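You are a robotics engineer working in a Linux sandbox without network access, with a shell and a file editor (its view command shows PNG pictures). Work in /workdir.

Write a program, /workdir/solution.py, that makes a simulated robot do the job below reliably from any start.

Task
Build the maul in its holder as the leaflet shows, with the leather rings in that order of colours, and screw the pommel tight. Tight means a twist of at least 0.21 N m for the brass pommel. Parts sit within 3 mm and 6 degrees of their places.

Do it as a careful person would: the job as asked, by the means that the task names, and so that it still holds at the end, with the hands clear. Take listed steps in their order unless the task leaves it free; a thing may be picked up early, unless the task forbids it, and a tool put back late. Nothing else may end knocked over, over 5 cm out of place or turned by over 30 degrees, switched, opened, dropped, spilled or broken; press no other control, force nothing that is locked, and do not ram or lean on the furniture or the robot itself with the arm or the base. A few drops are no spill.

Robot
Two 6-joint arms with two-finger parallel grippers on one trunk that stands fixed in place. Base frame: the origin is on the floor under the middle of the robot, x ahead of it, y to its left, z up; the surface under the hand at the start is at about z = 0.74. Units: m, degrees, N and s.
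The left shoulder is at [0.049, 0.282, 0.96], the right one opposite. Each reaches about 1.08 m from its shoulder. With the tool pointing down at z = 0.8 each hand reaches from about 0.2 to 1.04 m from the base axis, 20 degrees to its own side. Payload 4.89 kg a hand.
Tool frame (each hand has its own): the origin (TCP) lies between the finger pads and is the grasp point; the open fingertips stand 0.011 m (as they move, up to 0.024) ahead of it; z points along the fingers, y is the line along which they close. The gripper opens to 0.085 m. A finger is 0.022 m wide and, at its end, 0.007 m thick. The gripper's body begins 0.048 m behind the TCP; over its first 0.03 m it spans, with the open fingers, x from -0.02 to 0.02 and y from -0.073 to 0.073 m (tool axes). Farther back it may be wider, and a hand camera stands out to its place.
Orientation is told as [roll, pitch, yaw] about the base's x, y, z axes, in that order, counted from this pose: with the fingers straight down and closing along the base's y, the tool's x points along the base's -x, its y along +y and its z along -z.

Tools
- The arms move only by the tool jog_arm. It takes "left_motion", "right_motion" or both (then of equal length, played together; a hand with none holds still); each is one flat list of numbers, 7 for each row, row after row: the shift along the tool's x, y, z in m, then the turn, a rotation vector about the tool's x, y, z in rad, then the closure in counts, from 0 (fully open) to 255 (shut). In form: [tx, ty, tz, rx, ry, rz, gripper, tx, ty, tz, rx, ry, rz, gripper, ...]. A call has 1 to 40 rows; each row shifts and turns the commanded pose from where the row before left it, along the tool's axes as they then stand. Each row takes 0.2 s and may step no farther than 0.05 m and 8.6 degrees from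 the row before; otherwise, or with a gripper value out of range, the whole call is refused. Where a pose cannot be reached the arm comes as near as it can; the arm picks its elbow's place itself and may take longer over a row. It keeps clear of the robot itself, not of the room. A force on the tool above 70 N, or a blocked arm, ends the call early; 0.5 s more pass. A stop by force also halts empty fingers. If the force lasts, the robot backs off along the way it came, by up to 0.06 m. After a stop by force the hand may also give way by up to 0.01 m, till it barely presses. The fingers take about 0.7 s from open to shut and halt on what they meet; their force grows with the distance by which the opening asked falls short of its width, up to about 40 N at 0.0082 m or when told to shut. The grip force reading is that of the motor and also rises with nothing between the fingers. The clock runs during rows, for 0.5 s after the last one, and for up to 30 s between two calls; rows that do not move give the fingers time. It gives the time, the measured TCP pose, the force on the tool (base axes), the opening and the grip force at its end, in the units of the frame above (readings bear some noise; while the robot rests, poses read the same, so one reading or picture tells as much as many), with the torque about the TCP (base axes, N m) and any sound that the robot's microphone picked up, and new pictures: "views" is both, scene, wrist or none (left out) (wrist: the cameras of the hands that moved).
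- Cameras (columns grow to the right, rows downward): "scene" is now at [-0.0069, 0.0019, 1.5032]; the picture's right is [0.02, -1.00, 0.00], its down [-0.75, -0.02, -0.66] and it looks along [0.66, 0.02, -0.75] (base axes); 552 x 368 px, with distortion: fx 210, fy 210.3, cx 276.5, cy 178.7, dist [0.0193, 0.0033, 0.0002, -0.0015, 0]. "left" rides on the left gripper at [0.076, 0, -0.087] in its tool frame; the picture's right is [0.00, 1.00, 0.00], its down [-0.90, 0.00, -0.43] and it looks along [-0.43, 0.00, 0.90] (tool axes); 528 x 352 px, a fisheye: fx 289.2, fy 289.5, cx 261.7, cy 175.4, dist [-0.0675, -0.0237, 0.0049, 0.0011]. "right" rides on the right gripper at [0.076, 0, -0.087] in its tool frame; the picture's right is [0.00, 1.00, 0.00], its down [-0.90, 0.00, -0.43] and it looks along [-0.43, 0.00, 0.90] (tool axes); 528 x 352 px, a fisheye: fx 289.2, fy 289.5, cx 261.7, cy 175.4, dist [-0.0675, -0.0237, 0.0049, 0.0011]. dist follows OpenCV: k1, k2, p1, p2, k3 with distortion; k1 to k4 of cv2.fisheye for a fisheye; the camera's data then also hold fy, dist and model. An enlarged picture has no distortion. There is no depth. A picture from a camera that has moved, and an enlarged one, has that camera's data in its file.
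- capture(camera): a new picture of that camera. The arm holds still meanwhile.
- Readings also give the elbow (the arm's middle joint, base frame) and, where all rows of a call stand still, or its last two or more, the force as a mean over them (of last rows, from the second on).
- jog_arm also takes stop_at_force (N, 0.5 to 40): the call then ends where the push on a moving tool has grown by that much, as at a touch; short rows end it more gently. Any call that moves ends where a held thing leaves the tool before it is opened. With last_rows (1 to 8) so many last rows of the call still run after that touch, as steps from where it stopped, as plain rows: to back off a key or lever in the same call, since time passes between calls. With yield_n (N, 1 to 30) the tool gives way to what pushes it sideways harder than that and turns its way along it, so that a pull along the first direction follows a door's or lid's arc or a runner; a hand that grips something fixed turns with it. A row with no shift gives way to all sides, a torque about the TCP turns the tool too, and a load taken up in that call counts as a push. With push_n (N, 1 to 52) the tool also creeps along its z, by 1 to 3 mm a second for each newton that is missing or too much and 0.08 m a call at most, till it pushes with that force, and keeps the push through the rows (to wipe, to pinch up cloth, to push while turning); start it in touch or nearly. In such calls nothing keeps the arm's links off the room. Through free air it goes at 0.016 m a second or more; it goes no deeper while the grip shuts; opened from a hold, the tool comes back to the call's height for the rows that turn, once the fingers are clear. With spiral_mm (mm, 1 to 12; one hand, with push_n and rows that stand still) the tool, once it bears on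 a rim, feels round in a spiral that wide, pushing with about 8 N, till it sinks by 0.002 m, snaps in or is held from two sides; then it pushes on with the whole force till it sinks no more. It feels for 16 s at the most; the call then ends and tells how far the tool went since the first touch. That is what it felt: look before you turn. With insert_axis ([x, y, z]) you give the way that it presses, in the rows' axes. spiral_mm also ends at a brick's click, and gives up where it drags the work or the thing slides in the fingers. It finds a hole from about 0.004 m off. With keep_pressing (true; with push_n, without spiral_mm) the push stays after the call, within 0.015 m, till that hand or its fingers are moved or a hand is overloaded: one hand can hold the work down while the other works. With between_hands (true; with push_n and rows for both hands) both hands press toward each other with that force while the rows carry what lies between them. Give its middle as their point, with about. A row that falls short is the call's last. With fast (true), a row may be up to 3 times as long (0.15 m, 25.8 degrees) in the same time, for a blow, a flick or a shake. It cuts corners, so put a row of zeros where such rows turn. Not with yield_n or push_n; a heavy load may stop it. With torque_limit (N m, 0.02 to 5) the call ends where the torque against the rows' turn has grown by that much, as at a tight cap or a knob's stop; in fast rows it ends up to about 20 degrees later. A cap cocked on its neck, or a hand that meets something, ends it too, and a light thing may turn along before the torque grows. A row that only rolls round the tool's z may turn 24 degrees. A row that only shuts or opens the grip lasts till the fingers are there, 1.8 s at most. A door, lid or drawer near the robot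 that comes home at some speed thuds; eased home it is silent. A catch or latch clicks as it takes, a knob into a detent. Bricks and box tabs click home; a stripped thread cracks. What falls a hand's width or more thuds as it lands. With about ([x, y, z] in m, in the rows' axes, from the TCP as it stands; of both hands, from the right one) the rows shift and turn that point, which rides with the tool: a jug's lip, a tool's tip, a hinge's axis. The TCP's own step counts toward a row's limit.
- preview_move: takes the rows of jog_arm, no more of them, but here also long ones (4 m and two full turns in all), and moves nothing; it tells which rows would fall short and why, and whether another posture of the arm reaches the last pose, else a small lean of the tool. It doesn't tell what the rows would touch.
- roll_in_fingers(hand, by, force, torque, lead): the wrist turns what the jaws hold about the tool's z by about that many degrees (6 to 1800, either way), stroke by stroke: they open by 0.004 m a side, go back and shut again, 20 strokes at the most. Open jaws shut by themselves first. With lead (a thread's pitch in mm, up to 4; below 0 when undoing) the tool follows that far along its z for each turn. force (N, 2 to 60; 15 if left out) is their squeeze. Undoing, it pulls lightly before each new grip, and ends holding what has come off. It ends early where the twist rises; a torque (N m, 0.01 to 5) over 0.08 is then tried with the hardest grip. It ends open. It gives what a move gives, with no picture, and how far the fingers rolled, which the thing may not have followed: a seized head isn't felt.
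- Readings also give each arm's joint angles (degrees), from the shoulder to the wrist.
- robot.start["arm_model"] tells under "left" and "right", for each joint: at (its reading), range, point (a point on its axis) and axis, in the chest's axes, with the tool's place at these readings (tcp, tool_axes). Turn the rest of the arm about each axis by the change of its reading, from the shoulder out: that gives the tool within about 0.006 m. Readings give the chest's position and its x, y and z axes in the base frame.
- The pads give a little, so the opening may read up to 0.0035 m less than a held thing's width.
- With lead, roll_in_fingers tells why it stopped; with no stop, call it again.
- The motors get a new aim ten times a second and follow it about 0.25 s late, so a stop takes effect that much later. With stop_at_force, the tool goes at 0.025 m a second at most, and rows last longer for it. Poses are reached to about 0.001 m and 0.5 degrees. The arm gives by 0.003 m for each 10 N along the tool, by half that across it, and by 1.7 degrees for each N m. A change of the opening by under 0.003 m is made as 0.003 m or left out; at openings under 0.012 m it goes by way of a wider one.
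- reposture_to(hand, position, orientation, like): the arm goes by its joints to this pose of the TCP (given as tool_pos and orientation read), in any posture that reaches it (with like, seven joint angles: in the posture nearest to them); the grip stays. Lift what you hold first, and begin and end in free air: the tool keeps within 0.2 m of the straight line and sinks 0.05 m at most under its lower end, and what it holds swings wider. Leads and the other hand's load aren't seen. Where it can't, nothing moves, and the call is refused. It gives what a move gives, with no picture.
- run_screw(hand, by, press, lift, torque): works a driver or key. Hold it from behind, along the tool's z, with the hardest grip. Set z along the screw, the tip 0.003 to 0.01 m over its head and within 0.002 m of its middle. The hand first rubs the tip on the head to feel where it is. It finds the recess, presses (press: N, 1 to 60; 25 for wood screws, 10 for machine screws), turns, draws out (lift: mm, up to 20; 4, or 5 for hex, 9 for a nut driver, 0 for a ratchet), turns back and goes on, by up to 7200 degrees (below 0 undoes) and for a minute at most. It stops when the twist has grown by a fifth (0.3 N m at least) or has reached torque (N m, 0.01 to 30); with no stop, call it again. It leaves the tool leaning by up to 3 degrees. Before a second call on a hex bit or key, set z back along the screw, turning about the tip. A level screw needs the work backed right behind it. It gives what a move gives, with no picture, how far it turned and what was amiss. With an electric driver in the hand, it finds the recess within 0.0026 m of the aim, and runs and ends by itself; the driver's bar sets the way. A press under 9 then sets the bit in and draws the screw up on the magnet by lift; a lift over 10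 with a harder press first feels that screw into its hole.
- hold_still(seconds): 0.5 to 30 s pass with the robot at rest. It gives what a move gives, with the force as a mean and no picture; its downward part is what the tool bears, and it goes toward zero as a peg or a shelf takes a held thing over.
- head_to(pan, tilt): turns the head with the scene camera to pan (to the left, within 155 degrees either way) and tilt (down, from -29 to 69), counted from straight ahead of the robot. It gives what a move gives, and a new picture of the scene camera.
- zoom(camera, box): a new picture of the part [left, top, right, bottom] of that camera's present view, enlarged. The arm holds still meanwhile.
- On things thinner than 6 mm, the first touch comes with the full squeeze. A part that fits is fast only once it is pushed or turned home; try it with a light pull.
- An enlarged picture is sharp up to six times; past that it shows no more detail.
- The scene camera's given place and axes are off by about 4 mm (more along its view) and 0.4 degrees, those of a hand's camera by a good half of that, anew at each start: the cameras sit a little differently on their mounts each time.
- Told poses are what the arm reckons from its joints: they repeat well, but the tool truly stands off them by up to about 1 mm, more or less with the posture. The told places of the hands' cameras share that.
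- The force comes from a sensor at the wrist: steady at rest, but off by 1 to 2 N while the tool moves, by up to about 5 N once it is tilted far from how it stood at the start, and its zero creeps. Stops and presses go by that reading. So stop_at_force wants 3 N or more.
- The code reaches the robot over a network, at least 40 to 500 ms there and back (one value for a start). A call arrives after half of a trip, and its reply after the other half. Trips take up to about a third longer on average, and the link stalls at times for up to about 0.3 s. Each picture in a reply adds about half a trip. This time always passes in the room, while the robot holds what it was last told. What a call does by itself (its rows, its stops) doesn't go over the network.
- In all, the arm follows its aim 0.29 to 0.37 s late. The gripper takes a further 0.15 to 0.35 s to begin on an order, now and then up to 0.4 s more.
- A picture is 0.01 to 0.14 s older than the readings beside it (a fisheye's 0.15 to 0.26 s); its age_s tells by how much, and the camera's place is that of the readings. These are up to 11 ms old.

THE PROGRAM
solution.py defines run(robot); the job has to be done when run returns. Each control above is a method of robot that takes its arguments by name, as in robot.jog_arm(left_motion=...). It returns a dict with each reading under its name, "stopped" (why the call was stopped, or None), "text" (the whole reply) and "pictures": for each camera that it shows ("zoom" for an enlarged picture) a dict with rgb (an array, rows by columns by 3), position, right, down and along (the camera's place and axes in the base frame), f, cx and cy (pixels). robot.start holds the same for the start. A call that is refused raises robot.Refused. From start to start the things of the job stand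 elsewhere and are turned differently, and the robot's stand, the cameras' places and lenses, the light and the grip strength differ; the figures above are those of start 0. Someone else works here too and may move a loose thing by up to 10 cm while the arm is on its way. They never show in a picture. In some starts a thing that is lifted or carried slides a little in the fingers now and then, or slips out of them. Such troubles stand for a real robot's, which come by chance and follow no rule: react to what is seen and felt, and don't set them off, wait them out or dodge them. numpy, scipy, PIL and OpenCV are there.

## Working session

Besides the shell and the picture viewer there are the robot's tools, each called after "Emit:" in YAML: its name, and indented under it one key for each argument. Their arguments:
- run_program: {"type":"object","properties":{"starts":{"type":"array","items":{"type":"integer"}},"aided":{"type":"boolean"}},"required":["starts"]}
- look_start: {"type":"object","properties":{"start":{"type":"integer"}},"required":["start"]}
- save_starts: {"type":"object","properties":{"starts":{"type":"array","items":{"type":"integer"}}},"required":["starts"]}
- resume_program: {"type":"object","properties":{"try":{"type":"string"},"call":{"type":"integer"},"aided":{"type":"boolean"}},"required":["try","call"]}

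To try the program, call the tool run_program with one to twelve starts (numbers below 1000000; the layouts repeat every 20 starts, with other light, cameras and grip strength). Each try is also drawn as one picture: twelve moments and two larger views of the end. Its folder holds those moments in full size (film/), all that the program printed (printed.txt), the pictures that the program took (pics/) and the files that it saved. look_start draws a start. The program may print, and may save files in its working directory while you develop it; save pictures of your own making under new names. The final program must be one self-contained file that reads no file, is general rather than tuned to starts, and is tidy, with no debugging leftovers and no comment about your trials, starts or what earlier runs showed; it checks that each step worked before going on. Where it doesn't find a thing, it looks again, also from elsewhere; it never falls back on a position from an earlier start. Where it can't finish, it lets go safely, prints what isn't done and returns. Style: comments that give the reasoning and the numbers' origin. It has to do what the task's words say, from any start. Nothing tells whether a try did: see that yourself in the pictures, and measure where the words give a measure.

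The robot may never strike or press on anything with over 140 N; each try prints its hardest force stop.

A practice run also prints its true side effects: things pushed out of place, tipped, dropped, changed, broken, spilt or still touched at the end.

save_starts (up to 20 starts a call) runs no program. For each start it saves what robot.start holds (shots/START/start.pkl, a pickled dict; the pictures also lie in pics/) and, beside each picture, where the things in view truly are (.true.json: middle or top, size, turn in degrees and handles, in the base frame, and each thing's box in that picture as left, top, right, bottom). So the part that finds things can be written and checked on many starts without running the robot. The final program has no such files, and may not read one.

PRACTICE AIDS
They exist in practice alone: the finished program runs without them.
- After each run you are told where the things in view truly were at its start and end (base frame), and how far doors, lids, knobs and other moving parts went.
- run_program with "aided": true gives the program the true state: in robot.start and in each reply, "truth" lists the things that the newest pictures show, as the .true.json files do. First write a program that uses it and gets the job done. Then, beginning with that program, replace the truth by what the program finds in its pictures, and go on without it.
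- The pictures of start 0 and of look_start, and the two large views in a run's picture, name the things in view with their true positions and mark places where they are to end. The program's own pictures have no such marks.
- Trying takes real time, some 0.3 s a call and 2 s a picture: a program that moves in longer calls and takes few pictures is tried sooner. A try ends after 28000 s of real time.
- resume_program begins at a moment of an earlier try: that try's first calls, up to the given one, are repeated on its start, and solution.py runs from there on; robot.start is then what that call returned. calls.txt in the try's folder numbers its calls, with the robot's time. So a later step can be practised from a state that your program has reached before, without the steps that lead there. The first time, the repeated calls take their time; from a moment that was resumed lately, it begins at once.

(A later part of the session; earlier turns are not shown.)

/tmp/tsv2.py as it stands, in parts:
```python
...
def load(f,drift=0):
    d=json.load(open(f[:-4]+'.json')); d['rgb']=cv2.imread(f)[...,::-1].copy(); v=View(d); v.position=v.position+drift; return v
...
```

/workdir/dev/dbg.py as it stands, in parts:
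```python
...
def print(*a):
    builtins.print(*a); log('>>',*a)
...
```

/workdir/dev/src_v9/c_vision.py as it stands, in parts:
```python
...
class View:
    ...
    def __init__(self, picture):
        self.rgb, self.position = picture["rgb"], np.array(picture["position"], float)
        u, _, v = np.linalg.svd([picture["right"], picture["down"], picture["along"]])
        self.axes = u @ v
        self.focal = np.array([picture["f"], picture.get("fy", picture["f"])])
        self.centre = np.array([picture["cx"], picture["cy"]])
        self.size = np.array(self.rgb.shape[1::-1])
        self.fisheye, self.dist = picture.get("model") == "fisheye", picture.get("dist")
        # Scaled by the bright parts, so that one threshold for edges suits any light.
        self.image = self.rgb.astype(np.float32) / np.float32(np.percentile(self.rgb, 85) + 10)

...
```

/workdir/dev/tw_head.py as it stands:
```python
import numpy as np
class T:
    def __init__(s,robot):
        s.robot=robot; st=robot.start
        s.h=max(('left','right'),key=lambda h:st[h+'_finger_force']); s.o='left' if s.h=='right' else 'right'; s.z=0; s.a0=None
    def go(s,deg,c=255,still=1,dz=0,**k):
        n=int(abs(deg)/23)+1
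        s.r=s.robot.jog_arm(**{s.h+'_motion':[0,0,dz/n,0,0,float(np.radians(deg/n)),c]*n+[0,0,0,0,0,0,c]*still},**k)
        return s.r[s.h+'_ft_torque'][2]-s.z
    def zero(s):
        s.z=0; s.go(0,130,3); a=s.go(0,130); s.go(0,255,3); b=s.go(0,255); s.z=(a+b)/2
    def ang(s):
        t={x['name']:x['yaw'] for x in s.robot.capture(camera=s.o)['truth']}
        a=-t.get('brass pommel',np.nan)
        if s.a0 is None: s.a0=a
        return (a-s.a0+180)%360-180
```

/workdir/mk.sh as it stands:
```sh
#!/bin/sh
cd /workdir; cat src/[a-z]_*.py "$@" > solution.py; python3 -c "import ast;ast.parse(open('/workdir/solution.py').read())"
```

```bash
cd /workdir && python3 - <<'EOF'
import cv2,glob,json,numpy as np
H={80:(.65,.03),90:(.6,.08),91:(.65,.08),92:(.6,.13),93:(.65,.08),94:(.6,.13),95:(.6,-.02),96:(.65,.03),97:(.7,.03),98:(.7,.03),99:(.65,-.02)}
t=[]
for s,(x,y) in H.items():
    im=cv2.imread(sorted(glob.glob(f'runs/067_start{s}/film/*.png'))[-1])
    c=json.load(open(sorted(glob.glob(f'runs/067_start{s}/pics/*_scene.json'))[-1]))
    q=np.array([c['right'],c['down'],c['along']])@(np.array([x,y,.86])-c['position'])
    k=im.shape[1]/552; u,v=(c['cx']+c['f']*q[0]/q[2])*k,(c['cy']+c['f']*q[1]/q[2])*k
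    a=cv2.resize(im[int(v-30*k):int(v+30*k),int(u-10*k):int(u+10*k)],(160,480),interpolation=cv2.INTER_CUBIC)
    a=np.clip(a*1.5,0,255).astype(np.uint8); cv2.putText(a,str(s),(4,22),0,0.7,(0,0,255),2); t.append(a)
print(im.shape); cv2.imwrite('pics/ends_067.png',np.hstack(t))
EOF
```

```text
(400, 640, 3)
```

View /workdir/pics/ends_067.png

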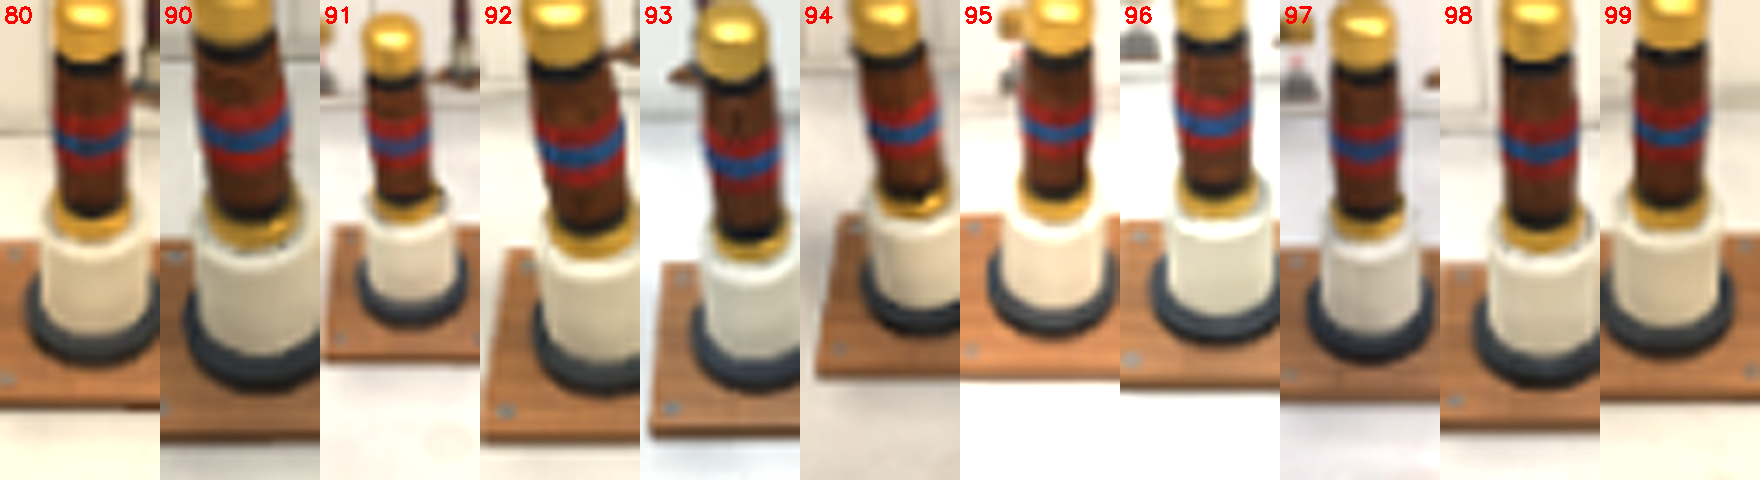

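```bash
cd /workdir && (cat dev/tw_head.py; cat <<'EOF'
_run=run
def run(robot):
    if robot.start['time_s']<100: return _run(robot)
    t=T(robot); h=t.h
    print('hand',h,'N',robot.start[h+'_finger_force'],'angle',t.ang(),flush=True)
    r=robot.jog_arm(**{t.o+'_motion':[0,0,0,0,0,0,255]*5}); print('other hand shut on nothing, N',r[t.o+'_finger_force'])
    robot.jog_arm(**{t.o+'_motion':[0,0,0,0,0,0,30]*2})
    for aim in (0.21,0.21,0.24):
        t.z=0; t.go(0,135,1); a=t.go(-12,135); b=t.go(0,255,2); t.z=(a+b)/2
        up=[]
        for _ in range(24):
            up.append(t.go(1.5))
            if up[-1]>0.008*t.r[h+'_finger_force']: break
        a0,t0,log=t.ang(),t.r['time_s'],[up[-1]]
        for _ in range(30):
            log.append(t.go(0.5 if log[-1]<aim-0.02 else 0.2 if log[-1]<aim+0.005 else 0,255,3))
        print('aim',aim,'zero',round(t.z,3),'N',t.r[h+'_finger_force'],'up',*[round(100*v) for v in up],'| held',*[round(100*v) for v in log])
        print('   mean %.3f over %.0f s; pommel angle %s -> %s'%(np.mean(log),t.r['time_s']-t0,a0,t.ang()),flush=True)
EOF
) > dev/tw_098.py && ./mk.sh dev/tw_098.py && sed -n 426,430p runs/067_start98/calls.txt
```

```text
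426 1255.0 s jog_arm
427 1258.0 s hold_still
428 1261.1 s hold_still
429 1263.3 s jog_arm
430 1263.4 s zoom
```

Emit:
resume_program:
  try: "067_start98"
  call: 428
  aided: true

```text
start 98: the program ran to its end; ended at 1431 s after 127 calls; force stops 0; side effects: maul pommel is still touched; picture: runs/069_start98/film.png
truly, at the start (base frame, m): core rod middle [0.605, 0.012, 0.84], turned 55.0 degrees; maul head middle [0.8, 0.132, 0.771], turned -77.0 degrees; brass ferrule middle [0.765, -0.195, 0.746], turned -103.0 degrees; leather ring middle [0.77, -0.08, 0.745], turned -175.0 degrees; leather ring middle [0.805, 0.05, 0.745], turned -20.0 degrees; leather ring middle [0.532, -0.134, 0.745], turned 62.0 degrees; leather ring middle [0.689, 0.152, 0.745], turned -120.0 degrees; leather ring middle [0.489, -0.244, 0.745], turned -50.0 degrees; leather ring middle [0.563, 0.205, 0.745], turned -34.0 degrees; leather ring middle [0.636, -0.184, 0.745], turned -159.0 degrees; leather ring middle [0.586, 0.086, 0.745], turned -115.0 degrees; leather ring middle [0.772, 0.237, 0.745], turned 95.0 degrees; brass pommel middle [0.683, -0.097, 0.752], turned -102.0 degrees; pony jaw middle [0.608, -0.389, 0.831], turned -90.0 degrees; pony jaw middle [0.53, -0.389, 0.831], turned -90.0 degrees; jaw rack middle [0.53, -0.395, 0.752], turned -90.0 degrees
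truly, at the end (base frame, m): core rod middle [0.7, 0.03, 0.852], turned 28.0 degrees; maul head middle [0.7, 0.03, 0.796], turned -90.0 degrees; brass ferrule middle [0.7, 0.03, 0.833], turned -166.0 degrees; leather ring middle [0.7, 0.03, 0.932], turned 105.0 degrees; leather ring middle [0.7, 0.03, 0.921], turned -122.0 degrees; leather ring middle [0.7, 0.03, 0.866], turned 81.0 degrees; leather ring middle [0.7, 0.03, 0.877], turned -167.0 degrees; leather ring middle [0.7, 0.03, 0.888], turned -25.0 degrees; leather ring middle [0.7, 0.03, 0.899], turned -90.0 degrees; leather ring middle [0.7, 0.03, 0.91], turned 136.0 degrees; leather ring middle [0.7, 0.03, 0.855], turned -152.0 degrees; leather ring middle [0.7, 0.03, 0.844], turned 67.0 degrees; brass pommel middle [0.7, 0.03, 0.949], turned 160.0 degrees; maul leaflet middle [0.968, -0.051, 0.873], turned -88.0 degrees; silver concho middle [0.755, 0.332, 0.762], turned 90.0 degrees; pony jaw middle [0.608, -0.389, 0.831], turned -90.0 degrees
hand left N 21.3 angle 0.0
other hand shut on nothing, N 16.9
aim 0.21 zero 0.0 N 20.6 up 3 12 26 | held 26 26 25 25 24 24 24 23 24 23 23 22 22 21 29 28 28 28 28 26 28 27 27 26 26 25 25 25 24 25 24
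   mean 0.252 over 44 s; pommel angle 0.0 -> 0.0
aim 0.21 zero 0.025 N 21.4 up 11 8 8 5 -1 0 12 24 | held 24 24 22 22 22 22 22 22 22 22 20 20 32 28 27 26 27 26 26 26 26 26 25 25 25 25 24 24 22 22 24
   mean 0.241 over 44 s; pommel angle 0.0 -> 1.0
aim 0.24 zero 0.01 N 20.9 up 13 14 7 3 1 2 13 24 | held 24 32 29 29 29 28 27 28 27 26 27 26 26 25 25 25 25 25 25 24 24 24 34 31 30 28 28 28 28 28 27
   mean 0.272 over 44 s; pommel angle 1.0 -> 1.0
```

```bash
cd /workdir && ./mk.sh && cmp solution.py runs/067_start99/solution.py && echo "identical to the program of the last 11 tries"; grep -n "truth\|open(\|imwrite\|pickle" solution.py; tail -14 solution.py
```

```text
identical to the program of the last 11 tries


def run(robot):
    job = Job(robot)
    try:
        job.build()
        print("The maul is built and its pommel is tight.")
    except SETBACKS as trouble:
        print(f"Not finished: {trouble}. Still to do: {', '.join(NAME[kind] for kind in ORDER[job.step:])}.")
    try:
        job.clear_hands()
        job.park_both()
    except SETBACKS as trouble:
        print(f"The hands could not be taken clear: {trouble}.")
```

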